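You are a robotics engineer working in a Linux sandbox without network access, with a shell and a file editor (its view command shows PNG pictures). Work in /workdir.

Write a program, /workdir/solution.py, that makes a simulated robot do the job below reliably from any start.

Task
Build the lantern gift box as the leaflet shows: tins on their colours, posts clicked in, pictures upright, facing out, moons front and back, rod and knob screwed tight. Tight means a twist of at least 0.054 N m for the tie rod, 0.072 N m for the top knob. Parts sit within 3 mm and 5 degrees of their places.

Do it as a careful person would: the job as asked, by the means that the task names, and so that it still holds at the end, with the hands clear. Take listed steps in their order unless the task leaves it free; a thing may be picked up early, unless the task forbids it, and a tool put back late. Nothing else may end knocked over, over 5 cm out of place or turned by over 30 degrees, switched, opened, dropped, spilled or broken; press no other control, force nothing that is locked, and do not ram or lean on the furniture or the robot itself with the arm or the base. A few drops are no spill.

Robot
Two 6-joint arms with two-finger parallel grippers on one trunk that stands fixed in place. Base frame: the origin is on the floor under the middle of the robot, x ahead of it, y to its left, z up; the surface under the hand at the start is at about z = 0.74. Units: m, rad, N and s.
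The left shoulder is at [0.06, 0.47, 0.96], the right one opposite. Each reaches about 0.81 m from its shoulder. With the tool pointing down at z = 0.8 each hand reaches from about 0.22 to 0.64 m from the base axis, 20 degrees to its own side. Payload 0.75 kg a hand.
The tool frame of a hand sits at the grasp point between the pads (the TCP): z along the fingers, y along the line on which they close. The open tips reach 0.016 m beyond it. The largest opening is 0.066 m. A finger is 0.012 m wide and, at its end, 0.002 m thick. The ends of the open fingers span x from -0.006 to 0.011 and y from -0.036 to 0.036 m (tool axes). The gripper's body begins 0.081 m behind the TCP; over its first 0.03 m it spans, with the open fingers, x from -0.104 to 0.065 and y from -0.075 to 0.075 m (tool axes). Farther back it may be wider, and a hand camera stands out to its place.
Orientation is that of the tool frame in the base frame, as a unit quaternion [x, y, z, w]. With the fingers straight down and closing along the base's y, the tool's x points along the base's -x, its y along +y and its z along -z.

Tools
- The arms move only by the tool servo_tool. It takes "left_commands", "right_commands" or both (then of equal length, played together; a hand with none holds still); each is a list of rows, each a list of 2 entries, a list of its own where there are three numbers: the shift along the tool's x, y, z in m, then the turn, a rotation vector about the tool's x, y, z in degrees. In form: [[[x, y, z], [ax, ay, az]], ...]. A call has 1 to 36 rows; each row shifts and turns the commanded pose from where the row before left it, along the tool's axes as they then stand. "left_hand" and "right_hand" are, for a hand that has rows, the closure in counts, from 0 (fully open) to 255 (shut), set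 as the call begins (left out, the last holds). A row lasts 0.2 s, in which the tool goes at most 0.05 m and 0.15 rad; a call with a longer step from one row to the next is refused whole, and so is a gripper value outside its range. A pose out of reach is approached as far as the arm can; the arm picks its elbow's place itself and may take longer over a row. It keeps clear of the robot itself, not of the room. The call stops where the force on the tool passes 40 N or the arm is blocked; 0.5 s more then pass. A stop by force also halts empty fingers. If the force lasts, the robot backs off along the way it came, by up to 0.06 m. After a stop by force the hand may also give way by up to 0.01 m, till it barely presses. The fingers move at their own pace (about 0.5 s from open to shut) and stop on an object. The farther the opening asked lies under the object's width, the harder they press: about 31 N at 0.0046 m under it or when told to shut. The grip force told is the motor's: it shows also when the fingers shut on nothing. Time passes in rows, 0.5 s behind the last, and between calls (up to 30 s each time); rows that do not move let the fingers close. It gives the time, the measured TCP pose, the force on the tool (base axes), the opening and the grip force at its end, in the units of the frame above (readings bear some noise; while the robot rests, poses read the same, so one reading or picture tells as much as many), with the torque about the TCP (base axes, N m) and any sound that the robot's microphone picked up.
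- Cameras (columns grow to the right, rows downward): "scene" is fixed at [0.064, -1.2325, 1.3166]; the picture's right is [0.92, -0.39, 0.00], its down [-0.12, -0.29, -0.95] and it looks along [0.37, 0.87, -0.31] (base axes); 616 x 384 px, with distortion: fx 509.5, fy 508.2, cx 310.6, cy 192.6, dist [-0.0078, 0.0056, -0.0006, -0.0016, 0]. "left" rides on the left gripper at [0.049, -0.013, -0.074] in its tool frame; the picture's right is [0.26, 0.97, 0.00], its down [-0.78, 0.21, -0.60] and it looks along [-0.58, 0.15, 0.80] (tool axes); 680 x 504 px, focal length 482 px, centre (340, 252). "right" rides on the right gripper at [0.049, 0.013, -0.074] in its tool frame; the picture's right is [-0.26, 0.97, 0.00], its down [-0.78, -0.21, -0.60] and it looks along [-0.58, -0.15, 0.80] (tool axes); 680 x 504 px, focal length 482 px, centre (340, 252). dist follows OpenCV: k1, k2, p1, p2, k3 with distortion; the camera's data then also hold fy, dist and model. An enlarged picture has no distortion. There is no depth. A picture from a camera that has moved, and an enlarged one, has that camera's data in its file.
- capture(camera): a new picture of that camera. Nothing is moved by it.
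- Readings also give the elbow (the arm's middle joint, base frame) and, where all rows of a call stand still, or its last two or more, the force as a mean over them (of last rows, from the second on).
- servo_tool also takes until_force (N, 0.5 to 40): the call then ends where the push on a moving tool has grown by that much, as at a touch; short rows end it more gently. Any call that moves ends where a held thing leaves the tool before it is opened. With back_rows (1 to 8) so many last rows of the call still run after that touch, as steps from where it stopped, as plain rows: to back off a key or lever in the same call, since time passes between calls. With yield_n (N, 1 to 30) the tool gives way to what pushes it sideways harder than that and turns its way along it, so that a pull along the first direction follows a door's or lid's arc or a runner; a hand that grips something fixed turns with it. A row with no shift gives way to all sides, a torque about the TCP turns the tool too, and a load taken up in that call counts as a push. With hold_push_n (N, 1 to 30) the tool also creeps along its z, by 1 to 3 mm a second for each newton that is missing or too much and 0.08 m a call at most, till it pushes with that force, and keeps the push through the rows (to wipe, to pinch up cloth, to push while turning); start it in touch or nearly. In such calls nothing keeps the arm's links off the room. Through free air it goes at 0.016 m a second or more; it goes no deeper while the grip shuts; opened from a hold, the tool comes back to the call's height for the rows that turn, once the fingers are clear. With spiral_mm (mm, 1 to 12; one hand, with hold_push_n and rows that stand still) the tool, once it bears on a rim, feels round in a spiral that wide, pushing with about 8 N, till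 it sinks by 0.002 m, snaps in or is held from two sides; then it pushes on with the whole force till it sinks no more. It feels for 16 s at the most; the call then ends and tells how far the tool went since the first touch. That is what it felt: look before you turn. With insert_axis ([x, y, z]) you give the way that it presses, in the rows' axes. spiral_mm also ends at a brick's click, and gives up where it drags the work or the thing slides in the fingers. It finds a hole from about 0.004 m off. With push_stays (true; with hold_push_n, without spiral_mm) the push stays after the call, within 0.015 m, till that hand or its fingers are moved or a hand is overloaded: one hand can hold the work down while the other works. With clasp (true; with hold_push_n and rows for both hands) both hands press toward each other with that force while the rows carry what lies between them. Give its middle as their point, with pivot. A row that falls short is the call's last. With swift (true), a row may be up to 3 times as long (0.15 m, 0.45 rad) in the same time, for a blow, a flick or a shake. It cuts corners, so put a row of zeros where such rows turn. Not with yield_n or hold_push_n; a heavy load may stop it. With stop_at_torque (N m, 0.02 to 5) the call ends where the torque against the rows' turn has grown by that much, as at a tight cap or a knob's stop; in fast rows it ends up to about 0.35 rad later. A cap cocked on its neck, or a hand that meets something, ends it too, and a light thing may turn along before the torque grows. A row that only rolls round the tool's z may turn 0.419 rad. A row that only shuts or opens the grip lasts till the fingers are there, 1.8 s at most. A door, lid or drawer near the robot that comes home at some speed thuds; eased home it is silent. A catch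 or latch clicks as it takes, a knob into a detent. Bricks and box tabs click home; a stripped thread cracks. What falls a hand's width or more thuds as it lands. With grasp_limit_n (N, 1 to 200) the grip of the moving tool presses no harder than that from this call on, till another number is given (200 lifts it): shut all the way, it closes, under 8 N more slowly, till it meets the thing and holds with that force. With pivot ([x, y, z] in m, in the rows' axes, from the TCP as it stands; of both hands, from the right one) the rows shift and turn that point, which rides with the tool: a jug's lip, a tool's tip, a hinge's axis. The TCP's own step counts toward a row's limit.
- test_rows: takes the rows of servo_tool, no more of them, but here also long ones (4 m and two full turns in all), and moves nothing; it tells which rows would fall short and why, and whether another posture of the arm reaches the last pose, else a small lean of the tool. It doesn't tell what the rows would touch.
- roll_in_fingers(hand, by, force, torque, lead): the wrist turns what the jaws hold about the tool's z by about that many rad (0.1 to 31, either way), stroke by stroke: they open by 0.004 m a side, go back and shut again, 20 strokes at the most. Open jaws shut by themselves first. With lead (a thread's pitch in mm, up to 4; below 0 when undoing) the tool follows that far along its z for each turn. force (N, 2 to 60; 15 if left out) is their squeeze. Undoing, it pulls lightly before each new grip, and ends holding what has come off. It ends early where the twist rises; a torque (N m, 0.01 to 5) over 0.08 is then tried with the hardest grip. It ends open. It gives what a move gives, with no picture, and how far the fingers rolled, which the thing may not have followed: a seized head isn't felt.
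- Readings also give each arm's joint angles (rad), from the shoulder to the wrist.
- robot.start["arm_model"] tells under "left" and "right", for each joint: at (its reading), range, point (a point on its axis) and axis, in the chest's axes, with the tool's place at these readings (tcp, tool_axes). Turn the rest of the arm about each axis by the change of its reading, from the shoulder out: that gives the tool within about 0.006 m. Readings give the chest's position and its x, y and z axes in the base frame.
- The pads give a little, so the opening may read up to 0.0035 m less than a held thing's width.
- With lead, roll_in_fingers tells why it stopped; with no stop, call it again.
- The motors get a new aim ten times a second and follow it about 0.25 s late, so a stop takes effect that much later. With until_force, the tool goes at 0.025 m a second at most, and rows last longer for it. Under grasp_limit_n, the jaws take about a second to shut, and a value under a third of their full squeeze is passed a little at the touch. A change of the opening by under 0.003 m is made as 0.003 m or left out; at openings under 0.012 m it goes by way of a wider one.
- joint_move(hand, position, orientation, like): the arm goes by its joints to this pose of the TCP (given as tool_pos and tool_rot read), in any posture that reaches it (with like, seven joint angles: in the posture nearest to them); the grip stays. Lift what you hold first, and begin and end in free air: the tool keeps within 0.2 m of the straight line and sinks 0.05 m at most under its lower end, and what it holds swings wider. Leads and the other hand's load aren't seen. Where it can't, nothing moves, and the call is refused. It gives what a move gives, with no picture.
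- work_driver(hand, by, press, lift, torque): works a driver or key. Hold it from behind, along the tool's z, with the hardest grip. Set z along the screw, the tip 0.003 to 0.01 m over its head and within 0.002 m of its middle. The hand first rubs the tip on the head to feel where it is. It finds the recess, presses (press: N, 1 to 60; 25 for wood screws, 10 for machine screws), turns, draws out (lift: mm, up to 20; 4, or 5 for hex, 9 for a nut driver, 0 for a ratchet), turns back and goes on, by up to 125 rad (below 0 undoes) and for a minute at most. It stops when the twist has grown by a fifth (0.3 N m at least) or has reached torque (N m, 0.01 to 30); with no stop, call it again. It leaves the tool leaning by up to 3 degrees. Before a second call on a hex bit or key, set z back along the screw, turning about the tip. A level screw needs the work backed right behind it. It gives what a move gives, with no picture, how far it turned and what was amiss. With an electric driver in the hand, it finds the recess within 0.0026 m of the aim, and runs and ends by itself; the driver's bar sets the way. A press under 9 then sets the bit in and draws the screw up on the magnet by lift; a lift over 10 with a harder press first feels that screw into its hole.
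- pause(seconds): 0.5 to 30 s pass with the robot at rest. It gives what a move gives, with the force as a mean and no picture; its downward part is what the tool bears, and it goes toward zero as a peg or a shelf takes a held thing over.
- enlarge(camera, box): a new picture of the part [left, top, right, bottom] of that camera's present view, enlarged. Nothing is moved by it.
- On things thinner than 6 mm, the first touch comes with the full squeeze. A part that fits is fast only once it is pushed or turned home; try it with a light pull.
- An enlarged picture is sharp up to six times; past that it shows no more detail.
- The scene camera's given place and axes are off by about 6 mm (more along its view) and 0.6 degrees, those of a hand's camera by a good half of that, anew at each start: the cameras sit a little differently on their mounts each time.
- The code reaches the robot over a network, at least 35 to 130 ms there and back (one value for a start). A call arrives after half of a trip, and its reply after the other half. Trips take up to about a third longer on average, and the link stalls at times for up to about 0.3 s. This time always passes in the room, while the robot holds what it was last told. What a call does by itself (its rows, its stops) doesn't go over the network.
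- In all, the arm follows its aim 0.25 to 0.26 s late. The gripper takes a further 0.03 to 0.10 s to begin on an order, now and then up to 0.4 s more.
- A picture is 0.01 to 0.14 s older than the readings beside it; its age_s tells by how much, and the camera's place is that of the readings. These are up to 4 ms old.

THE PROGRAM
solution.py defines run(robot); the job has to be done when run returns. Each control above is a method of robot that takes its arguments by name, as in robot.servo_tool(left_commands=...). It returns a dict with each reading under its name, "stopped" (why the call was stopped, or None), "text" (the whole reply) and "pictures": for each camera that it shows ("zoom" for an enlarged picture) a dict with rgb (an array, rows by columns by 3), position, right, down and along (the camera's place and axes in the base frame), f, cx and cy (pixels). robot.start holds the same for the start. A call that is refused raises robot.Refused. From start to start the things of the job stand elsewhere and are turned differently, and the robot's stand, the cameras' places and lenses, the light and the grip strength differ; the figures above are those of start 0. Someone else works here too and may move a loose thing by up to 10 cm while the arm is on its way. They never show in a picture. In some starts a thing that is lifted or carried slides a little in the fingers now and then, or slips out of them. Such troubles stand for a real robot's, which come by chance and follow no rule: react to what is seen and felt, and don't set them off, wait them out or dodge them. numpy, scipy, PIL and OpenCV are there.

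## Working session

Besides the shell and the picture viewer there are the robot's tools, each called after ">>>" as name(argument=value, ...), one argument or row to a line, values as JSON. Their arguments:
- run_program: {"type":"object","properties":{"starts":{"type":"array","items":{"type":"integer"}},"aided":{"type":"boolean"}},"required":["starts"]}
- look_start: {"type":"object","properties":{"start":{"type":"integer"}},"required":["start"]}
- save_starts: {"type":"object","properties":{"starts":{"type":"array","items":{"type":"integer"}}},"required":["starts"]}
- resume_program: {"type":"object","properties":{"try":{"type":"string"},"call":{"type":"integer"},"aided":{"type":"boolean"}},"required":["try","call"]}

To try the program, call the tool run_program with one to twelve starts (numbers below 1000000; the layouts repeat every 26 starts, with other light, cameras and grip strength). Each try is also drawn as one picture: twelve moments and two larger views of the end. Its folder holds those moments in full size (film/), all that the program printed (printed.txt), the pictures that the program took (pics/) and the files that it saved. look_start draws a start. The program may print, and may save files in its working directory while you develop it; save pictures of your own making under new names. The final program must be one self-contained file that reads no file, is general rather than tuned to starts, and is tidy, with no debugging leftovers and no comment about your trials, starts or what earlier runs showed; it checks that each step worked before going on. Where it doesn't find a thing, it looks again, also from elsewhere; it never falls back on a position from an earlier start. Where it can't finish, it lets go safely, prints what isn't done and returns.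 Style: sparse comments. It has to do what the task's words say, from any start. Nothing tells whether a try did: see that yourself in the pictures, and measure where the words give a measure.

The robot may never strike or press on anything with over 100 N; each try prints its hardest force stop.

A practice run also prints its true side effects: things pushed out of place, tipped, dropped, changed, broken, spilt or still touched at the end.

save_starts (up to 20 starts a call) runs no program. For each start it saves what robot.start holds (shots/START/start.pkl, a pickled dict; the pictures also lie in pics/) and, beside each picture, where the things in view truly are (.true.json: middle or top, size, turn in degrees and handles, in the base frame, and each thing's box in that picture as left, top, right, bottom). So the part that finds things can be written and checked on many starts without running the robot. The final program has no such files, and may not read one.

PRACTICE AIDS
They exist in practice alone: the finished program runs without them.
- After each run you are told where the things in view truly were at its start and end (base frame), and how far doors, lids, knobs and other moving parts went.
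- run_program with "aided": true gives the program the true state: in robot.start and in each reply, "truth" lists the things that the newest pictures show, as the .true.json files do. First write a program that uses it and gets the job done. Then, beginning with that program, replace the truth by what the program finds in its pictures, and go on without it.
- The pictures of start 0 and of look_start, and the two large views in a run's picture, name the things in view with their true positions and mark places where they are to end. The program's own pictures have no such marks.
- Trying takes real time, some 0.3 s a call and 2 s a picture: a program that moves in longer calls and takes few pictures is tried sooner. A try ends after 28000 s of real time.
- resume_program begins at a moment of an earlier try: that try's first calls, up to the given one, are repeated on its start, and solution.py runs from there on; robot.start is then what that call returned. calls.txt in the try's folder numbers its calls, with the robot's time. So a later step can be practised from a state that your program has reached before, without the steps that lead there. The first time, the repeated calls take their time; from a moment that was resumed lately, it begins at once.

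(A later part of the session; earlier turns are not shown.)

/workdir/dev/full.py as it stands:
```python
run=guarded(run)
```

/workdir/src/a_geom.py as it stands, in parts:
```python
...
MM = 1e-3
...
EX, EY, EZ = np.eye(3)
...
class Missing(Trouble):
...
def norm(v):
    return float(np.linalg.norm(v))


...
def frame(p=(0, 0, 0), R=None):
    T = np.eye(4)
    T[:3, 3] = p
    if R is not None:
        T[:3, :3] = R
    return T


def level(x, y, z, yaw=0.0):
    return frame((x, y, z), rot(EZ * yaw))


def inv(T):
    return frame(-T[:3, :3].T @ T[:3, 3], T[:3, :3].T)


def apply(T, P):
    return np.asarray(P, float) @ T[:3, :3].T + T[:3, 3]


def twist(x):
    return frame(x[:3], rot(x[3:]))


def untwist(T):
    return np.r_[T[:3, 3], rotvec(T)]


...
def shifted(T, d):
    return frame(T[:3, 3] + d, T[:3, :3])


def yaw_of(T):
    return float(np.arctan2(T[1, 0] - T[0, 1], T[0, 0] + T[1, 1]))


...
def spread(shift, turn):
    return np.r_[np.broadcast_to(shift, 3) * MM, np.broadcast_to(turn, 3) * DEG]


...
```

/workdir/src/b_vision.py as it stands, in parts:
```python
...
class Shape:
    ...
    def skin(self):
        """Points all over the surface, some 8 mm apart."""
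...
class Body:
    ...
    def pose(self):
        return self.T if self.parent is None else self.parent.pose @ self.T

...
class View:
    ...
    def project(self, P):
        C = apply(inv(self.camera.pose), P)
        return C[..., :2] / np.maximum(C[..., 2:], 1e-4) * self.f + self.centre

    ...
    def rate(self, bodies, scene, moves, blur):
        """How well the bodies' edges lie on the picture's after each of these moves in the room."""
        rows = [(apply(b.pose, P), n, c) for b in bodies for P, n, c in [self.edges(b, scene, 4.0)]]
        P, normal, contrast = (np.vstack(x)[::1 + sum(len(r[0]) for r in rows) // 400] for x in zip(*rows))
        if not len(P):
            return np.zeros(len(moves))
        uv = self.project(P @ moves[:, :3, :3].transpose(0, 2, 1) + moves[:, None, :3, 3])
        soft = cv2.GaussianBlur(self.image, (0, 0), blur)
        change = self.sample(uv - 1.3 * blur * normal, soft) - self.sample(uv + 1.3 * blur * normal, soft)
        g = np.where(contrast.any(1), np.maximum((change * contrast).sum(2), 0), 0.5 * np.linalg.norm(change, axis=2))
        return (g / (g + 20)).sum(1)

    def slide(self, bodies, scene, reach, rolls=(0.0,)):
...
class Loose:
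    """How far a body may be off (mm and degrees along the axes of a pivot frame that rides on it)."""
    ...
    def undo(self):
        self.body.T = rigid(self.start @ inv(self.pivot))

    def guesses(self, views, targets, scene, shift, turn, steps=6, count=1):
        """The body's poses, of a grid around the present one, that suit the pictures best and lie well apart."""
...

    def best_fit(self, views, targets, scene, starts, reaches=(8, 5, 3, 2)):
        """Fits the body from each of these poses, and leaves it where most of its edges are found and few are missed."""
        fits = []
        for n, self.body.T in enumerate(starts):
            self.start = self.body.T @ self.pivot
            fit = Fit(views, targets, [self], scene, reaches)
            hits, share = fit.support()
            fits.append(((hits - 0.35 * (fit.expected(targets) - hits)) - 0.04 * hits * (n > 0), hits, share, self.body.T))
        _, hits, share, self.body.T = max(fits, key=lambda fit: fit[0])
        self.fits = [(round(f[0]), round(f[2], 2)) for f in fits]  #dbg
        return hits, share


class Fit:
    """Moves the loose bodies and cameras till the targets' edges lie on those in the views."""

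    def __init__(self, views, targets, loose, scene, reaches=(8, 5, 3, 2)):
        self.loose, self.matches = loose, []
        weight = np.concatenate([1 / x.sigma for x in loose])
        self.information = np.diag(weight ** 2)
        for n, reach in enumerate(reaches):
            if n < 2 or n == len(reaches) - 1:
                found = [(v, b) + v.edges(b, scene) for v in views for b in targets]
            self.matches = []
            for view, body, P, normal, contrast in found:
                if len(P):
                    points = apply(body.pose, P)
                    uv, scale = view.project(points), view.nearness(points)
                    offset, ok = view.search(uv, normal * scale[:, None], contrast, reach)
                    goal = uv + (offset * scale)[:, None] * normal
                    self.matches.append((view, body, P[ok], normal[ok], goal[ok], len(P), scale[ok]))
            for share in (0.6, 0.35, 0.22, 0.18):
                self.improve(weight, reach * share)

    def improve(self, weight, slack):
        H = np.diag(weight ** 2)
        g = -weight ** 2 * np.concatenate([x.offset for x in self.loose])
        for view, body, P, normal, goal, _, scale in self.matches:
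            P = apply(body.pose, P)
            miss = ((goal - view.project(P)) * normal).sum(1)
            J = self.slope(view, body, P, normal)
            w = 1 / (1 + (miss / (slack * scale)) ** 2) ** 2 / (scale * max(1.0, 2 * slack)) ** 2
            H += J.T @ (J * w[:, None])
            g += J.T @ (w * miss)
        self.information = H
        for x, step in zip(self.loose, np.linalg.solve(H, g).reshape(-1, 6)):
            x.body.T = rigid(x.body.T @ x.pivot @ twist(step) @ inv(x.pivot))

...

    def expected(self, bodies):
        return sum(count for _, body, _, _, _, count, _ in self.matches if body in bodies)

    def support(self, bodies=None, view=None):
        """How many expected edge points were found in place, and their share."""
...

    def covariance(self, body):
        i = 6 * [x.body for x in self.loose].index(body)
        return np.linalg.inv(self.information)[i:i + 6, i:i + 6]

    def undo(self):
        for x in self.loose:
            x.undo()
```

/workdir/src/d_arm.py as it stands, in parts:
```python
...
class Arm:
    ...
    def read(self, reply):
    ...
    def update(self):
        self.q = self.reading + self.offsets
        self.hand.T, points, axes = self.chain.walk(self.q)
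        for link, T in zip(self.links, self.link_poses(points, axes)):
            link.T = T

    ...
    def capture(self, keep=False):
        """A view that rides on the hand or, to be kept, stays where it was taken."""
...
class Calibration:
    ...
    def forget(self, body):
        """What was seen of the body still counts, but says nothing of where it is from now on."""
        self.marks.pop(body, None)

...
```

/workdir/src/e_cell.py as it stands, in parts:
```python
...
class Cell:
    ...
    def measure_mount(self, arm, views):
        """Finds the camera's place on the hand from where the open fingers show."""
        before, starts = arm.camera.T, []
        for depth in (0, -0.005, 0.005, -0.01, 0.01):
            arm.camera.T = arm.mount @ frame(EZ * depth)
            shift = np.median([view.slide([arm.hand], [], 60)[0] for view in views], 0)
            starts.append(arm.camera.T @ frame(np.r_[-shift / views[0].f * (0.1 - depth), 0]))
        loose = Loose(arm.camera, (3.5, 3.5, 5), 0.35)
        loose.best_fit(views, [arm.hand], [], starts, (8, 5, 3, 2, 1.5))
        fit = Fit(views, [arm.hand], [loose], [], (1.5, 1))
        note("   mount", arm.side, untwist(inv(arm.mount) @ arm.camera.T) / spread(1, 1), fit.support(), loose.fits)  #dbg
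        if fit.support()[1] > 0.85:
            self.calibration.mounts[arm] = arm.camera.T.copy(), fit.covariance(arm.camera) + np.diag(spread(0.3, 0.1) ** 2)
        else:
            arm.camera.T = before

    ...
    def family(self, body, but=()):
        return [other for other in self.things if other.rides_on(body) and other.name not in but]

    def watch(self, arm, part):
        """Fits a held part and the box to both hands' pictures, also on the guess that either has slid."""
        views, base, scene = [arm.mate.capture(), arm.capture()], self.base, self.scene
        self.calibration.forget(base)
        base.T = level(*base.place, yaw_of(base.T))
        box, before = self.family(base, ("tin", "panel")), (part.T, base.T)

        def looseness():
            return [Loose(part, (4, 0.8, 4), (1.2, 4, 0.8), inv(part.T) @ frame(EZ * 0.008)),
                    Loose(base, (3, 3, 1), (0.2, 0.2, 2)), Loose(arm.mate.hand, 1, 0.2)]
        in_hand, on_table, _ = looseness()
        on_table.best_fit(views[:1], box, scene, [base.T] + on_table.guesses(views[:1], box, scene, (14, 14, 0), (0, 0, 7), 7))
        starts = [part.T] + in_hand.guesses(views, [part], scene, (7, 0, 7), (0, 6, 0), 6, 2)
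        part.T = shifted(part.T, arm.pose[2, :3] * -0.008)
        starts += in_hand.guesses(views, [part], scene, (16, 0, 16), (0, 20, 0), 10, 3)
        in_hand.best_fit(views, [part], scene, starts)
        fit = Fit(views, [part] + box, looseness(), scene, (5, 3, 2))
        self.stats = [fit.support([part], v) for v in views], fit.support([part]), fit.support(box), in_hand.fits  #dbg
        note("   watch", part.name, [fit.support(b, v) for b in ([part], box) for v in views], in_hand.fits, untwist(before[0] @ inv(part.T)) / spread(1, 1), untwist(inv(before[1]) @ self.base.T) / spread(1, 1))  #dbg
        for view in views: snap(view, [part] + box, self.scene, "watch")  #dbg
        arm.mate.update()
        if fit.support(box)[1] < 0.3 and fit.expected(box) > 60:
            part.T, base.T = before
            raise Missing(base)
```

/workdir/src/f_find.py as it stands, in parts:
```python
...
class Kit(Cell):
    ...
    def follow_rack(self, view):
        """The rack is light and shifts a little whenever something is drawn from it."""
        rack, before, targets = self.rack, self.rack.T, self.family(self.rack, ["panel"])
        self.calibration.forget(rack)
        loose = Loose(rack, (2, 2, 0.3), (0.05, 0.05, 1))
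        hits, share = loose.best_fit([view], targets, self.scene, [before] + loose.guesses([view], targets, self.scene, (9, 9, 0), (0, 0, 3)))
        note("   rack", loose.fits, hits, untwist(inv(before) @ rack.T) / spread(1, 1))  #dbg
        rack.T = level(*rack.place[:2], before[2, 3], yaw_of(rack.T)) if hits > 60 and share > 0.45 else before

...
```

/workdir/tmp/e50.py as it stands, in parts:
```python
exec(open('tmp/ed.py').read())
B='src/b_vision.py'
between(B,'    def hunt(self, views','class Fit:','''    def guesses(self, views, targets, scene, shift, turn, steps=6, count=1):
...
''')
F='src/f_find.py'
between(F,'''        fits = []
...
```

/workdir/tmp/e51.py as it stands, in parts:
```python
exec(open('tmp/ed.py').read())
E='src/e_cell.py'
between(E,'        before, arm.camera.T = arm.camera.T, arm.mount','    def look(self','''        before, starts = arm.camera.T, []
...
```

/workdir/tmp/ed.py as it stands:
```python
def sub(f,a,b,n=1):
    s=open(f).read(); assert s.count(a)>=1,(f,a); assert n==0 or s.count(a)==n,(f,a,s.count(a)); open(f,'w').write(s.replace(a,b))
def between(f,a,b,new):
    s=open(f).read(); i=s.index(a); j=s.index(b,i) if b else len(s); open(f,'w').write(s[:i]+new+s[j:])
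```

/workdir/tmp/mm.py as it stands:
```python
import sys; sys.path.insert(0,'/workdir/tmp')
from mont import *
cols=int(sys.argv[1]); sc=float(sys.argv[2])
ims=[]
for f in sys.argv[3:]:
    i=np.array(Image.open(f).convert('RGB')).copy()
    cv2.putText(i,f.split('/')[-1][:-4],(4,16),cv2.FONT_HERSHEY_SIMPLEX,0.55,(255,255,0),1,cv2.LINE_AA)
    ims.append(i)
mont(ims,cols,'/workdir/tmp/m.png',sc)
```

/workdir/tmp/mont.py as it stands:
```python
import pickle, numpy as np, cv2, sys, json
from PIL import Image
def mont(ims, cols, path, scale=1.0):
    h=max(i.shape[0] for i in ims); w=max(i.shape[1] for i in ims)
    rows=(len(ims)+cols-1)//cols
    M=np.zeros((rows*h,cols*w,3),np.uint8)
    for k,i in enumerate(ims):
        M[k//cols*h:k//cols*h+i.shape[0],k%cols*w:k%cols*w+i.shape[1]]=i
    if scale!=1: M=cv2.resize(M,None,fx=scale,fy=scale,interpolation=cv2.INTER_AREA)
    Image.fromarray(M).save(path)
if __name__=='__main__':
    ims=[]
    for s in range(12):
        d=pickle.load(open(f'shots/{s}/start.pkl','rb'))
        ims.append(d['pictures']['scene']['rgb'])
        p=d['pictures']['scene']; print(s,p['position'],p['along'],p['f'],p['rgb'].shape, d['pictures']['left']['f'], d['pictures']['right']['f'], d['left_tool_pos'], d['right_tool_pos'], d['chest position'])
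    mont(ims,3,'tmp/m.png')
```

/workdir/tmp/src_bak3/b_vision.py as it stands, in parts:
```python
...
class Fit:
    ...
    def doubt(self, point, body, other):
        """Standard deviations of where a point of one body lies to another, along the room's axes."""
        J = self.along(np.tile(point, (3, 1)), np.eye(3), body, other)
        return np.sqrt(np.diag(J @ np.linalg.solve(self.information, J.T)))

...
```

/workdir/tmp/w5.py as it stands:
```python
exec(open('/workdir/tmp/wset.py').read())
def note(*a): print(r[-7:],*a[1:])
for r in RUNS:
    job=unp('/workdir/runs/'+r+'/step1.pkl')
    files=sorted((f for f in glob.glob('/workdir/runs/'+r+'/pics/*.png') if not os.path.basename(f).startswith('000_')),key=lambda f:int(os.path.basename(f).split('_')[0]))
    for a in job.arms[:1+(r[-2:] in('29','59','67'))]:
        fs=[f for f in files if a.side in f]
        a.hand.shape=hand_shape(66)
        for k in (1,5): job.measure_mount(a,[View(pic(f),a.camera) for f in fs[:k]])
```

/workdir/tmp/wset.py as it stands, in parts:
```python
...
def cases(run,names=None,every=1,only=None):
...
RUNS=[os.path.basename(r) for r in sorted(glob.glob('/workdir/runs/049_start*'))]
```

View /workdir/tmp/m.png

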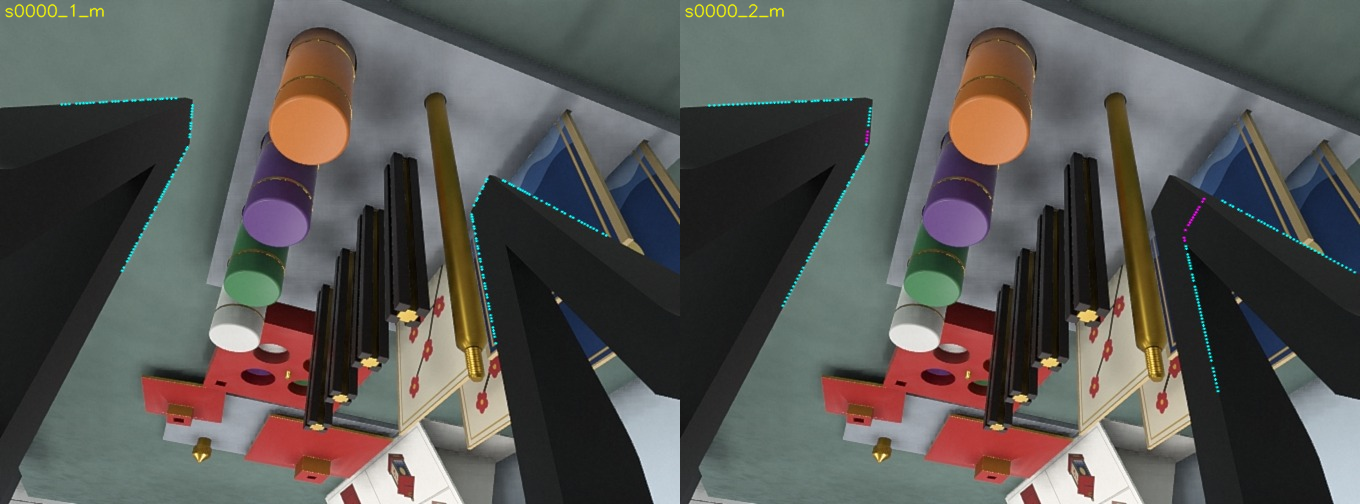

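```bash
cd /workdir && cat > tmp/e52.py <<'EOF'
exec(open('tmp/ed.py').read())
B='src/b_vision.py'
sub(B,'starts, reaches=(8, 5, 3, 2)):','starts, reaches=(8, 5, 3, 2), strict=0.35):')
sub(B,'((hits - 0.35 * (fit.expected(targets) - hits)) - 0.04 * hits * (n > 0), hits','(hits * (0.96 if n else 1) - strict * (fit.expected(targets) - hits), hits')
E='src/e_cell.py'
sub(E,'for depth in (0, -0.005, 0.005, -0.01, 0.01):','for depth in np.arange(-0.012, 0.013, 0.004):')
sub(E,'starts, (8, 5, 3, 2, 1.5))','starts, (8, 5, 3, 2, 1.5), 8)')
sub(E,'if fit.support()[1] > 0.85:','if fit.support()[1] > 0.8:')
EOF
python tmp/e52.py && python build.py dev/aided.py dev/full.py && python tmp/w5.py 2>&1 | sed -E 's/(\.[0-9]{2})[0-9]+/\1/g; s/  +/ /g' | cut -c1-75 | grep -E "t62|t29"
cat > tmp/w7.py <<'EOF'
# reference by watch from the grip pose, then recovery from perturbed beliefs
exec(open('/workdir/tmp/wset.py').read())
snap=note=lambda *a:None
rng=np.random.default_rng(1); half=int(sys.argv[1]); every=int(sys.argv[2]); names=sys.argv[3].split(',') if len(sys.argv)>3 else None
for r in [r for r in RUNS if r[-2:] not in('29','62','57')][half::2]:
  for key,job,arm,part in cases(r,names,every=every):
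    t=time.time(); B=job.base.T.copy()
    try: job.watch(arm,part)
    except Trouble as e: print(key,part.name,e); continue
    t=time.time()-t; ref=part.T.copy(); st=job.stats; d0=untwist(inv(part.grip)@inv(ref))/spread(1,1); out=[]
    for k in range(3):
        g=arm.pose[2,:3]; x=np.r_[g*rng.uniform(0,16)+rng.normal(0,2,3)*[1,0,1],0,rng.normal(0,5),0]
        part.T=twist(x*spread(1,1))@ref; job.base.T=B
        try: job.watch(arm,part)
        except Trouble: out.append('T'); continue
        e=max(norm(apply(part.T,p)-apply(ref,p)) for p in (np.zeros(3),EZ*part.shape.skin[:,2].max()))/MM
        out.append(round(e,1) if e<2 else (round(e),round(job.stats[1][1],2)))
    print(key[0][-2:],key[1],part.name,[(h,round(s,2)) for h,s in st[0]],round(st[1][1],2),'box',round(st[2][1],2),d0.round(1),out,round(t,1),flush=True)
EOF
(python tmp/w7.py 0 7 > tmp/o0.txt 2>&1 &  python tmp/w7.py 1 7 > tmp/o1.txt 2>&1; wait); cat tmp/o0.txt tmp/o1.txt | sed 's/  */ /g' | sort -k3,3 -s
```

```text
start29 left [ 5.94 2.15 8.43 -0.07 0.05 -0.06] (157, 0.93) [(-401, 0.57), 
start29 left [ 5.73 1.95 8.41 -0.2 0.17 -0.05] (795, 0.94) [(-2638, 0.5), (
start29 right [ 0.96 -1.08 3.19 0.03 0.03 -0.05] (176, 0.97) [(-480, 0.53),
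start29 right [ 0.76 -0.95 3.13 0.1 0.15 -0.04] (867, 0.97) [(-1406, 0.69),
start62 left [-0.26 6.03 -6.93 -0.09 0.06 -0.1 ] (132, 0.86) [(-50, 0.85), 
start62 left [-0.32 6.05 -7.01 -0.09 0.1 -0.11] (726, 0.97) [(574, 0.97), (
59 724 knob [(24, 0.56), (94, 0.76)] 0.71 box 0.77 [-0.5 0. 1.8 0.1 -1.2 -0. ] [0.0, 0.2, 0.1] 1.9
63 797 knob [(27, 0.66), (100, 0.83)] 0.79 box 0.79 [-1.8 0.1 -1. 0.1 -2.8 0. ] [0.2, 0.0, 0.0] 1.5
68 710 knob [(29, 0.52), (101, 0.82)] 0.73 box 0.85 [ 0.7 0. 0.4 0.1 -1.1 0. ] [0.0, 0.1, 0.0] 1.1
50 770 knob [(35, 0.62), (91, 0.76)] 0.72 box 0.78 [-0.1 -0.2 0.5 -0.1 -0.3 0. ] [0.1, 0.0, 0.1] 1.1
56 940 knob [(22, 0.51), (100, 0.78)] 0.71 box 0.77 [ 0.9 -0.1 2.7 1.2 -1.4 -0. ] [0.4, 0.4, 0.4] 1.8
60 876 knob [(23, 0.64), (96, 0.84)] 0.79 box 0.79 [ 1. -0.1 -4.5 0.2 -1.7 -0. ] [0.0, 0.1, 0.0] 1.6
60 940 knob [(33, 0.58), (100, 0.85)] 0.76 box 0.73 [ 0.8 -0.2 -4.2 0. -2.3 0. ] [0.0, 0.1, 0.0] 1.5
60 986 knob [(37, 0.6), (89, 0.75)] 0.7 box 0.81 [ 0.9 -0.1 -4. 0.4 -3.5 -0. ] [0.1, 0.0, 0.0] 1.3
60 1033 knob [(29, 0.5), (103, 0.8)] 0.71 box 0.78 [ 2. 0. -3.9 1.2 -8.4 -0.1] [0.4, 0.2, 0.3] 1.2
60 1097 knob [(41, 0.71), (92, 0.78)] 0.76 box 0.75 [ 0.7 -0.2 -4.5 0.5 -3.4 0. ] [0.1, 0.2, 0.2] 1.2
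63 718 large roof [(350, 0.97), (257, 0.84)] 0.91 box 0.86 [0.9 0.1 0.8 0.1 0.2 0.1] [0.0, 0.0, 0.0] 3.2
('049_start40', 496) panel the base isn't where it was
('049_start40', 597) panel the base isn't where it was
51 486 panel [(165, 0.54), (89, 0.94)] 0.64 box 0.76 [-1.8 0.5 -0.9 0.1 0.7 0.1] [0.2, 0.2, 0.2] 1.6
51 620 panel [(740, 0.97), (187, 0.96)] 0.97 box 0.65 [ 0.8 0.1 1. -0.1 0.4 0.4] [0.0, 0.0, 0.0] 1.8
59 498 panel [(160, 0.99), (103, 0.65)] 0.82 box 0.77 [ 2.6 -0.1 0.2 0. -0. -0.5] [0.0, 0.0, 0.0] 2.1
59 610 panel [(110, 0.48), (106, 0.93)] 0.63 box 0.81 [ 1.5 -0.1 1.1 -0.1 0.1 0.3] [0.0, 0.0, 0.1] 1.7
63 519 panel [(207, 0.63), (48, 0.96)] 0.68 box 0.75 [-1.2 -0.1 3. -0. -4.6 0.4] [0.3, 0.2, 0.3] 2.0
63 632 panel [(159, 0.9), (80, 0.5)] 0.71 box 0.75 [-2.1 0. 1.4 -0. 4.2 0. ] [0.0, 0.0, 0.1] 2.0
68 482 panel [(152, 0.98), (78, 0.5)] 0.74 box 0.72 [ 1.7 -0.3 0.1 -0.2 0.1 -0.4] [0.5, 0.1, 0.1] 1.5
68 596 panel [(171, 0.68), (46, 0.58)] 0.66 box 0.8 [ 4.2 -0.5 -2.3 -0.4 0.5 0.3] [0.1, 0.1, 0.1] 1.6
50 473 panel [(564, 0.8), (74, 0.49)] 0.75 box 0.66 [-0.4 -0.1 0.2 0. 3.5 -0. ] [0.0, 0.0, 0.0] 2.4
50 529 panel [(539, 0.81), (72, 0.43)] 0.73 box 0.66 [-1.5 -0.2 0.4 -0. 0.6 -0. ] [0.0, 0.0, 0.0] 1.9
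50 675 panel [(179, 0.74), (87, 0.71)] 0.73 box 0.83 [-0.5 -0.2 -0.1 -0.1 0.8 0.2] [0.1, 0.0, 0.1] 1.6
56 538 panel [(435, 0.85), (181, 0.96)] 0.88 box 0.82 [-0.1 -0.2 -0.8 -0.4 -2. 0.7] [0.0, 0.0, 0.0] 2.4
56 608 panel [(601, 0.86), (84, 0.48)] 0.78 box 0.69 [ 0.4 -0.1 -1.3 -0.2 7.8 -0.8] [0.0, 0.0, 0.0] 2.6
56 661 panel [(592, 0.85), (84, 0.48)] 0.78 box 0.66 [-2. -0.1 0.4 0.1 7.5 0.1] [0.0, 0.0, 0.0] 2.6
56 777 panel [(690, 0.99), (188, 0.94)] 0.97 box 0.79 [-1.7 0.1 1.5 -0.1 0.2 0.1] [0.0, 0.0, 0.0] 3.3
60 612 panel [(505, 0.84), (114, 0.76)] 0.82 box 0.77 [-0.4 -0.7 -6.6 -0.7 -0.4 0.3] [0.0, 0.1, 0.0] 2.5
('049_start60', 741) panel the base isn't where it was
67 494 panel [(168, 0.91), (73, 0.5)] 0.73 box 0.71 [-1. 0.7 1.3 0.3 -0.7 -1.6] [0.1, 0.1, 0.2] 1.4
67 584 panel [(569, 0.87), (117, 0.66)] 0.82 box 0.77 [ 3.4 -0. 0.9 -0.1 -0.4 -0.1] [0.1, 0.1, 0.0] 2.5
('049_start67', 675) panel the base isn't where it was
56 277 post [(106, 0.63), (207, 0.77)] 0.72 box 0.84 [-1.1 0.1 -1.2 1.1 2.4 -0.3] [0.1, 0.1, 0.1] 2.1
60 295 post [(129, 0.73), (134, 0.6)] 0.65 box 0.91 [-0.7 0.5 -2.7 0.5 1.3 0.2] [(3, 0.68), 0.0, (9, 0.7)] 2.3
67 278 post [(115, 0.85), (215, 0.8)] 0.82 box 0.78 [-0.3 -0.2 4. -1.2 -2. 1.2] [0.0, 0.0, 0.0] 1.7
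40 330 rod [(99, 0.93), (139, 0.88)] 0.9 box 0.79 [ 0.6 0.2 1.6 -0.1 0.9 0. ] [0.0, 0.0, 0.0] 1.7
51 325 rod [(88, 0.87), (103, 0.85)] 0.86 box 0.8 [ 0.3 -0.4 2.5 -0.2 0.8 -0. ] [0.1, (5, 0.88), (5, 0.88)] 1.8
59 311 rod [(93, 0.89), (79, 0.65)] 0.76 box 0.82 [-0.4 1. 2.6 1. 1.1 0. ] [(4, 0.73), (6, 0.75), 0.3] 1.8
63 357 rod [(95, 0.9), (139, 0.9)] 0.9 box 0.82 [-1.3 0.1 2. 0.1 0.7 -0. ] [0.1, (9, 0.9), 0.1] 1.9
68 289 rod [(91, 0.87), (151, 0.93)] 0.91 box 0.81 [-1.1 -0.2 2.1 -0.3 1.3 0. ] [(6, 0.89), (6, 0.89), (11, 0.9)] 1.8
50 290 rod [(93, 0.93), (146, 0.94)] 0.94 box 0.82 [-0.8 0. 0.5 -0.2 1.5 0. ] [(3, 0.93), 0.0, 0.0] 1.7
56 370 rod [(99, 0.79), (139, 0.89)] 0.85 box 0.8 [-1.9 0. 0. 0.2 1.4 -0. ] [0.0, 0.0, 0.0] 1.8
60 426 rod [(99, 0.93), (74, 0.6)] 0.76 box 0.78 [-1.1 1.4 0.6 0.9 1.6 0. ] [0.3, 0.3, 0.3] 1.7
40 678 small roof [(51, 0.29), (267, 0.9)] 0.68 box 0.86 [ 0.4 0.3 1.6 -0.3 -0.2 -0.3] [0.0, 0.0, 0.0] 1.9
51 703 small roof [(168, 0.76), (220, 0.79)] 0.78 box 0.66 [-1.8 0.4 -6.1 0.2 0.1 0. ] [0.0, 0.0, 0.0] 2.5
56 857 small roof [(176, 0.81), (198, 0.67)] 0.73 box 0.66 [-0.6 -0.2 0.4 0.2 -0. -0.4] [0.0, 0.0, 0.0] 2.6
67 755 small roof [(118, 0.54), (197, 0.69)] 0.63 box 0.68 [-0.8 0.2 -0.7 -0.1 -0. -0.3] [0.1, 0.1, 0.0] 1.9
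40 181 tin [(151, 0.86), (279, 0.81)] 0.83 box 0.97 [-1.9 0.5 -2.8 0.6 -0.6 -0. ] [1.6, 1.6, 0.0] 1.7
51 177 tin [(160, 0.89), (324, 0.88)] 0.88 box 0.96 [ 0.5 -0.3 0.1 -0.5 -0.2 -0. ] [0.0, 0.0, 0.0] 1.9
59 160 tin [(130, 0.81), (289, 0.81)] 0.81 box 0.97 [ 0.4 0.3 2.4 0.2 1.2 -0. ] [0.1, 0.0, 0.0] 1.8
63 208 tin [(167, 0.91), (325, 0.93)] 0.92 box 0.96 [-0.3 -0.2 1.8 -0.3 0.2 0. ] [0.0, 0.0, 0.0] 2.1
68 155 tin [(161, 0.9), (324, 0.89)] 0.89 box 0.97 [ 0. -0.3 2.4 -0.3 -0.1 0. ] [0.0, 0.0, 0.0] 2.1
50 148 tin [(162, 0.89), (309, 0.84)] 0.86 box 0.97 [-0.6 -0. 1.4 0.1 -0.2 -0. ] [0.0, 0.0, 0.0] 1.9
56 145 tin [(174, 0.96), (336, 0.92)] 0.93 box 0.98 [-0.8 -0.2 0.2 -0.2 -0.3 0. ] [0.0, 0.0, 0.0] 1.7
60 183 tin [(139, 0.89), (279, 0.87)] 0.88 box 0.96 [ 0.2 -0.3 2.9 -0.2 0.5 0. ] [0.0, 0.0, 0.0] 1.8
('049_start67', 155) tin the base isn't where it was
```

```bash
cd /workdir && cat > tmp/w8.py <<'EOF'
exec(open('/workdir/tmp/wset.py').read())
def note(*a): print(key,*a[1:])
_b=Loose.best_fit
def bf(s,*a,**k):
    r=_b(s,*a,**k); print('   ',s.body.name,s.fits); return r
Loose.best_fit=bf
for x in sys.argv[1:]:
  r,c=x.split(':')
  for key,job,arm,part in cases('049_start'+r,only=[int(c)]):
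    try: job.watch(arm,part)
    except Trouble as e: print(e)
os.system('cd /workdir; python tmp/mm.py 4 0.6 $(ls -tr %s/s*.jpg)'%os.getcwd())
EOF
python tmp/w8.py 40:496 40:597 60:741 67:155 2>&1 | sed -E 's/(\.[0-9]{2})[0-9]+/\1/g; s/  +/ /g' | cut -c1-260;  grep -hE "^\[496\]|^\[597\]" runs/049_start40/log.txt | sed -E 's/(\.[0-9]{2})[0-9]+/\1/g; s/  +/ /g' | cut -c1-260
```

```text
 base [(274, 0.62), (265, 0.63)]
 panel [(81, 0.96), (78, 0.96), (74, 0.93), (77, 0.96), (83, 0.96), (88, 0.96)]
('049_start40', 496) panel [(20, 0.86), (57, 1.0), (358, 0.64), (99, 0.39)] [(81, 0.96), (78, 0.96), (74, 0.93), (77, 0.96), (83, 0.96), (88, 0.96)] [ 2.26 0.23 1.14 -0.19 0.39 -0.23] [-0.95 0.06 1.17 0.16 -0.31 0.01]
the base isn't where it was
 base [(277, 0.66), (267, 0.66)]
 panel [(242, 0.92), (235, 0.93), (240, 0.94), (239, 0.94), (121, 0.53), (133, 0.63)]
('049_start40', 597) panel [(178, 0.92), (78, 1.0), (347, 0.66), (90, 0.31)] [(242, 0.92), (235, 0.93), (240, 0.94), (239, 0.94), (121, 0.53), (133, 0.63)] [-1.82 0.39 -0. -0.17 0.69 0.06] [-0.02 -1.39 0.26 0.37 -0.13 0.03]
the base isn't where it was
 base [(265, 0.68), (252, 0.68)]
 panel [(86, 0.67), (84, 0.68), (86, 0.69), (87, 0.69), (62, 0.55), (85, 0.68)]
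('049_start60', 741) panel [(24, 0.82), (79, 0.64), (312, 0.70), (92, 0.65)] [(86, 0.67), (84, 0.68), (86, 0.69), (87, 0.69), (62, 0.55), (85, 0.68)] [ 5.78 -0.7 1.65 0.13 0.26 -0.24] [ 0.01 -0.03 -0.52 -0.03 0.15 0.01]
the base isn't where it was
 base [(252, 0.88), (241, 0.89)]
 tin [(377, 0.83), (368, 0.84), (365, 0.83), (362, 0.83), (362, 0.83), (172, 0.53)]
('049_start67', 155) tin [(86, 0.55), (311, 0.93), (278, 0.96), (109, 0.98)] [(377, 0.83), (368, 0.84), (365, 0.83), (362, 0.83), (362, 0.83), (172, 0.53)] [ 0.74 0.06 1.13 -0.51 0.13 0.02] [ 0.16 0.17 0.47 0.03 -0.22 0.05]
the base isn't where it was
[496] watch panel [(23, 0.92), (59, 1.0), (340, 0.61), (183, 0.72)] 0 [1.63, 1.59] [ 0.17 -0.18 -1.34 0.05 -0.1 -0.1 ] [ 1.07 -0.5 0.75 0.17 -0.32 -0.03]
[496] seen [ 1.24 0.12 -128.11 0.11 -0.31 0.31]
[597] watch panel [(184, 0.92), (79, 1.0), (340, 0.65), (195, 0.67)] 0 [1.61, 1.58, 1.57] [ 0.57 0.37 0.57 -0.16 0.32 0.01] [ 0.01 1.34 0.22 0.09 -0.15 0. ]
```

View /workdir/tmp/m.png

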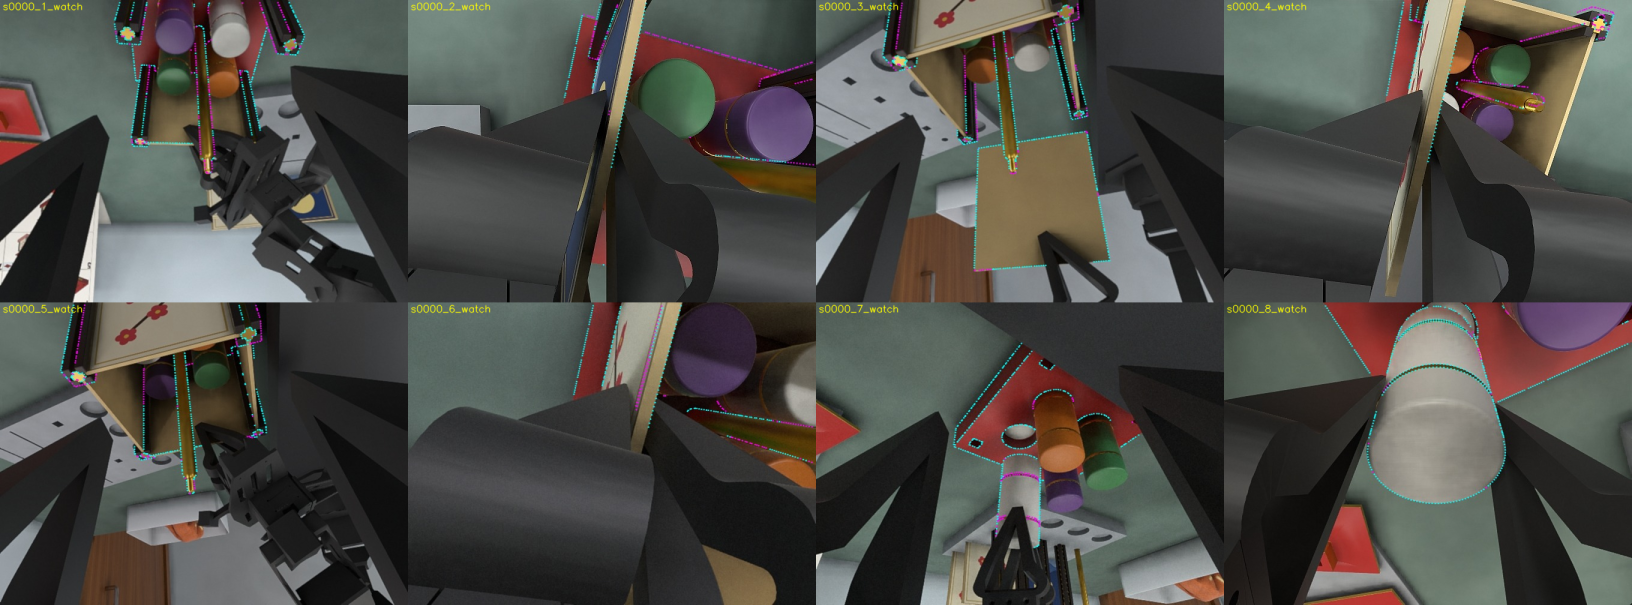

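```bash
cd /workdir && cat > tmp/e53.py <<'EOF'
exec(open('tmp/ed.py').read())
B='src/b_vision.py'
between(B,'    def best_fit(self','class Fit:','''
def balance(normal):
    """Weights by which a few edge points of one direction count nearly as much as many of another."""
    direction = np.round(np.arctan2(*normal.T) / (np.pi / 4)).astype(int) % 8
    return 1 / (np.bincount(direction)[direction] + 8)


def best_fit(views, targets, loose, scene, starts, reaches=(8, 5, 3, 2), strict=0.35):
    """Fits the first of the loose bodies from each of these poses and keeps the best; the first pose has the benefit of doubt."""
    fits = []
    for n, T in enumerate(starts):
        loose[0].start = T @ loose[0].pivot
        for x in loose:
            x.undo()
        fit = Fit(views, targets, loose, scene, reaches)
        fits.append((fit.worth(strict) + 0.15 * (n == 0), fit, [x.body.T for x in loose], fit.support()[1]))
    _, fit, poses, _ = max(fits, key=lambda fit: fit[0])
    for x, T in zip(loose, poses):
        x.body.T = T
    fit.fits = [(round(f[0], 1), round(f[3], 2)) for f in fits]  #dbg
    return fit


''')
sub(B,'''        return (g / (g + 20)).sum(1)
''','''        return (g / (g + 20)) @ balance(normal)
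''')
sub(B,'''                    goal = uv + (offset * scale)[:, None] * normal
                    self.matches.append((view, body, P[ok], normal[ok], goal[ok], len(P), scale[ok]))
''','''                    goal = uv + (np.where(ok, offset, 1e4) * scale)[:, None] * normal
                    self.matches.append((view, body, P, normal, goal, scale))
''')
sub(B,'for view, body, P, normal, goal, _, scale in self.matches:','for view, body, P, normal, goal, scale in self.matches:')
between(B,'    def expected(self','    def covariance(self','''    def hits(self, bodies=None, view=None):
        """For each body in each view, which of its edge points were found in place, and their normals."""
        return [(np.abs(((goal - v.project(apply(b.pose, P))) * normal).sum(1)) < 0.9 * scale, normal)
                for v, b, P, normal, goal, scale in self.matches if (bodies is None or b in bodies) and view in (None, v)]

    def support(self, bodies=None, view=None):
        """How many edge points were found in place, and their share of those expected."""
        hits = np.concatenate([[]] + [hit for hit, _ in self.hits(bodies, view)])
        return int(hits.sum()), hits.sum() / max(len(hits), 1)

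    def worth(self, strict):
        return sum(np.where(hit, 1, -strict) @ balance(normal) for hit, normal in self.hits())

''')
E='src/e_cell.py'
sub(E,'''        loose.best_fit(views, [arm.hand], [], starts, (8, 5, 3, 2, 1.5), 8)
        fit = Fit(views, [arm.hand], [loose], [], (1.5, 1))
''','''        fit = best_fit(views, [arm.hand], [loose], [], starts, (8, 5, 3, 2, 1.5), 3)
''')
sub(E,'fit.support(), loose.fits)','fit.support(), fit.fits)')
between(E,'    def watch(self',None,'''    def watch(self, arm, part):
        """Fits a held part and the box to both hands' pictures, also on the guess that either has slid."""
        views, base, scene = [arm.mate.capture(), arm.capture()], self.base, self.scene
        self.calibration.forget(base)
        base.T = level(*base.place, yaw_of(base.T))
        box, before = self.family(base, ("tin", "panel")), (part.T, base.T)
        in_hand = Loose(part, (4, 0.8, 4), (1.2, 4, 0.8), inv(part.T) @ frame(EZ * 0.008))
        on_table = [Loose(base, (3, 3, 1), (0.2, 0.2, 2)), Loose(arm.mate.hand, 1, 0.2)]
        best_fit(views, box, on_table, scene, [base.T] + on_table[0].guesses(views, box, scene, (14, 14, 0), (0, 0, 7), 7))
        starts = [part.T] + in_hand.guesses(views, [part], scene, (7, 0, 7), (0, 6, 0), 6, 2)
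        part.T = shifted(part.T, arm.pose[2, :3] * -0.008)
        starts += in_hand.guesses(views, [part], scene, (16, 0, 16), (0, 20, 0), 10, 3)
        fits = best_fit(views, [part], [in_hand], scene, starts).fits
        fit = Fit(views, [part] + box, [in_hand] + on_table, scene, (5, 3, 2))
        hits, share = fit.support(box)
        self.stats = [fit.support([part], v) for v in views], fit.support([part]), fit.support(box), fits  #dbg
        note("   watch", part.name, [fit.support(b, v) for b in ([part], box) for v in views], fits, untwist(before[0] @ inv(part.T)) / spread(1, 1), untwist(inv(before[1]) @ self.base.T) / spread(1, 1))  #dbg
        for view in views: snap(view, [part] + box, self.scene, "watch")  #dbg
        arm.mate.update()
        if share < 0.3:
            part.T, base.T = before
            raise Missing(base)
''')
F='src/f_find.py'
sub(F,'''        hits, share = loose.best_fit([view], targets, self.scene, [before] + loose.guesses([view], targets, self.scene, (9, 9, 0), (0, 0, 3)))
        note("   rack", loose.fits, hits,''','''        starts = [before] + loose.guesses([view], targets, self.scene, (9, 9, 0), (0, 0, 3))
        hits, share = best_fit([view], targets, [loose], self.scene, starts).support()
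        note("   rack", hits, round(share, 2),''')
EOF
python tmp/e53.py && python build.py dev/aided.py dev/full.py && python tmp/w5.py 2>&1 | sed -E 's/(\.[0-9]{2})[0-9]+/\1/g; s/  +/ /g' | cut -c1-175 | grep -E "t62|t29|Error"
(python tmp/w7.py 0 3 post,rod > tmp/o0.txt 2>&1 &  python tmp/w7.py 1 3 post,rod > tmp/o1.txt 2>&1; wait); cat tmp/o0.txt tmp/o1.txt | sed 's/  */ /g' | sort -k3,3 -s
```

```text
start29 left [ 5.96 2.18 8.41 -0.05 0.04 -0.07] (157, np.float64(0.93)) [(np.float64(-3.9), np.float64(0.57)), (np.float64(-5.3), np.float64(0.49)), (np.float64(-6.2), np.floa
start29 left [ 5.72 1.94 8.41 -0.21 0.17 -0.05] (795, np.float64(0.94)) [(np.float64(-25.7), np.float64(0.5)), (np.float64(-15.7), np.float64(0.62)), (np.float64(-10.3), np.fl
start29 right [ 0.93 -1.04 3.18 0.05 0.05 -0.05] (178, np.float64(0.97)) [(np.float64(-4.6), np.float64(0.53)), (np.float64(-4.9), np.float64(0.54)), (np.float64(4.0), np.floa
start29 right [ 0.73 -0.92 3.13 0.11 0.16 -0.04] (872, np.float64(0.97)) [(np.float64(-7.2), np.float64(0.69)), (np.float64(-3.0), np.float64(0.73)), (np.float64(19.5), np.flo
start62 left [-0.19 6.15 -7.01 -0.03 0.03 -0.1 ] (130, np.float64(0.88)) [(np.float64(1.9), np.float64(0.85)), (np.float64(2.0), np.float64(0.87)), (np.float64(2.5), np.float6
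start62 left [-0.27 6.12 -7.03 -0.06 0.08 -0.11] (726, np.float64(0.97)) [(np.float64(19.1), np.float64(0.97)), (np.float64(18.9), np.float64(0.97)), (np.float64(18.9), np.flo
40 210 post [(117, np.float64(0.94)), (199, np.float64(0.87))] 0.9 box 0.81 [-0.6 0.1 -6. -0.1 0.1 -0.2] [0.2, 0.1, 0.2] 1.9
40 279 post [(118, np.float64(0.87)), (237, np.float64(0.83))] 0.84 box 0.87 [ 0.3 0.1 1.4 -1.3 1. -0.1] [0.1, 0.1, 0.1] 2.2
51 204 post [(108, np.float64(0.92)), (182, np.float64(0.73))] 0.79 box 0.88 [ 0.4 -0. -0.5 0.4 0.2 -0.7] [0.2, 0.2, 0.2] 1.2
51 269 post [(128, np.float64(0.62)), (222, np.float64(0.85))] 0.75 box 0.75 [ 0.2 -0.4 -1.4 -0.9 0.6 -0.2] [0.3, 0.2, 0.5] 1.6
59 190 post [(118, np.float64(0.95)), (202, np.float64(0.85))] 0.88 box 0.86 [ 0.2 -0.4 -1.2 -0.1 -0.2 0.1] [0.4, 0.1, 0.3] 1.1
59 273 post [(125, np.float64(0.69)), (228, np.float64(0.82))] 0.77 box 0.81 [ 1.5 -0.1 -1. 0.4 0.1 -0.2] [0.5, 0.3, 0.1] 1.8
63 239 post [(106, np.float64(0.95)), (200, np.float64(0.85))] 0.88 box 0.9 [-1. 0.1 -2. 1.6 0.3 -0.3] [0.4, 0.7, 0.7] 1.4
63 320 post [(131, np.float64(0.81)), (232, np.float64(0.84))] 0.83 box 0.66 [ 0.1 -0.1 -0.1 -0.1 -0.7 -0.2] [0.6, 0.3, 0.3] 1.8
68 178 post [(105, np.float64(0.75)), (231, np.float64(0.82))] 0.8 box 0.89 [ 0.1 -0.3 0.9 0.6 0.1 0.1] [0.2, 0.2, 0.6] 2.0
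68 255 post [(124, np.float64(0.67)), (190, np.float64(0.8))] 0.74 box 0.81 [-1.3 -0.2 -8.7 -0.2 -1.6 -0.4] [0.1, 1.0, 0.3] 2.1
50 176 post [(85, np.float64(0.86)), (218, np.float64(0.81))] 0.82 box 0.86 [ 0.9 -0.1 -0.7 -0.4 -0. -0.5] [1.1, 1.2, 0.9] 2.2
50 240 post [(90, np.float64(0.54)), (205, np.float64(0.8))] 0.7 box 0.8 [-0.4 -0. 0.1 -0.5 0.9 -0.4] [0.7, 0.9, (2, np.float64(0.71))] 2.1
56 175 post [(81, np.float64(0.93)), (193, np.float64(0.78))] 0.82 box 0.89 [-0.2 -0.1 2.7 -0.3 0.1 0.2] [1.0, 0.9, 1.8] 1.7
56 254 post [(124, np.float64(0.7)), (234, np.float64(0.82))] 0.77 box 0.81 [-0.4 -0.2 -2.2 -0.3 -0.6 -0.5] [0.0, 0.1, 0.2] 2.1
56 286 post [(97, np.float64(0.6)), (172, np.float64(0.7))] 0.66 box 0.81 [-1.8 0. -1.2 0.9 7.2 -0.4] [0.1, 0.5, 0.5] 2.2
56 331 post [(55, np.float64(0.31)), (228, np.float64(0.81))] 0.62 box 0.87 [ 0.2 -0.2 0. 0.1 -1.1 -0.7] [0.2, 0.2, 1.6] 1.6
60 253 post [(61, np.float64(0.36)), (128, np.float64(0.59))] 0.49 box 0.97 [-1.8 0.1 -1.7 -0.4 2.9 0.7] [(9, np.float64(0.64)), (4, np.float64(0.6)), 1.1] 1.9
60 310 post [(129, np.float64(0.75)), (125, np.float64(0.63))] 0.69 box 0.95 [ 1.5 -0.2 -0.9 0.2 -0.7 -0.3] [0.3, 0.2, 0.6] 2.3
60 358 post [(99, np.float64(0.61)), (166, np.float64(0.79))] 0.71 box 0.8 [-0.2 -0.2 1.2 0.6 1. -0.4] [1.7, 0.8, (4, np.float64(0.67))] 1.9
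67 180 post [(132, np.float64(0.98)), (206, np.float64(0.8))] 0.86 box 0.79 [ 0.2 -0. 0.3 -0.1 -0.1 -0.1] [0.5, 0.3, 0.1] 2.1
67 247 post [(117, np.float64(0.86)), (215, np.float64(0.79))] 0.82 box 0.82 [-0.5 0.1 2.3 -0.2 -1.1 0.4] [0.1, 0.7, 0.2] 2.1
67 300 post [(119, np.float64(0.7)), (230, np.float64(0.83))] 0.78 box 0.85 [ 0.3 -0.2 2.8 -1. -1.1 0.6] [0.6, 1.2, 1.3] 2.4
40 336 rod [(92, np.float64(0.69)), (131, np.float64(0.78))] 0.74 box 0.78 [ 0.6 0.4 -6.1 0.1 1.1 0. ] [(8, np.float64(0.79)), (8, np.float64(0.75)), (19, np.float64(0.81))] 1.9
40 360 rod [(89, np.float64(0.74)), (127, np.float64(0.85))] 0.8 box 0.8 [0.8 0.5 1.9 1.1 0.5 0. ] [(5, np.float64(0.77)), 0.5, 0.6] 2.2
51 331 rod [(102, np.float64(0.72)), (114, np.float64(0.75))] 0.73 box 0.78 [ 0.6 -0.5 -16.5 -0.2 0.9 0. ] [0.3, (5, np.float64(0.8)), 0.3] 2.0
51 358 rod [(105, np.float64(0.86)), (105, np.float64(0.86))] 0.86 box 0.76 [ 0.4 -0.4 -1.7 -0.2 0.9 0. ] [(4, np.float64(0.87)), 0.1, (4, np.float64(0.86))] 1.5
59 317 rod [(112, np.float64(0.85)), (85, np.float64(0.64))] 0.75 box 0.8 [ -0.4 -0.2 -13.5 0.2 1. 0. ] [(13, np.float64(0.86)), (7, np.float64(0.83)), (4, np.float64(0.76))] 1.5
63 363 rod [(111, np.float64(0.9)), (141, np.float64(0.88))] 0.89 box 0.79 [-1.3 -0. 1. -0. 0.7 0. ] [1.4, 1.3, 0.0] 1.9
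68 295 rod [(107, np.float64(0.84)), (144, np.float64(0.87))] 0.86 box 0.83 [-1.2 -0.1 1.1 -0.2 1.4 -0. ] [0.3, 0.0, 0.2] 2.3
50 296 rod [(103, np.float64(0.75)), (126, np.float64(0.7))] 0.72 box 0.81 [ -0.5 0. -14. -0.1 1.3 -0. ] [0.3, 0.5, (14, np.float64(0.88))] 1.9
56 370 rod [(103, np.float64(0.82)), (135, np.float64(0.83))] 0.83 box 0.8 [-1.8 0. -2.3 0.2 1.4 0. ] [(2, np.float64(0.85)), (2, np.float64(0.85)), 0.1] 1.8
56 400 rod [(97, np.float64(0.81)), (145, np.float64(0.92))] 0.87 box 0.78 [-1.8 0. -1.2 0. 0.6 0. ] [0.6, 1.0, (4, np.float64(0.9))] 1.5
60 426 rod [(98, np.float64(0.93)), (102, np.float64(0.85))] 0.89 box 0.78 [-0.9 -0. 1.1 0. 1.5 0. ] [(8, np.float64(0.71)), (9, np.float64(0.7)), 0.2] 2.0
67 373 rod [(91, np.float64(0.92)), (114, np.float64(0.86))] 0.88 box 0.78 [ 0.7 0. 2.9 -0.1 1.1 0. ] [0.2, 0.3, 0.2] 2.0
```

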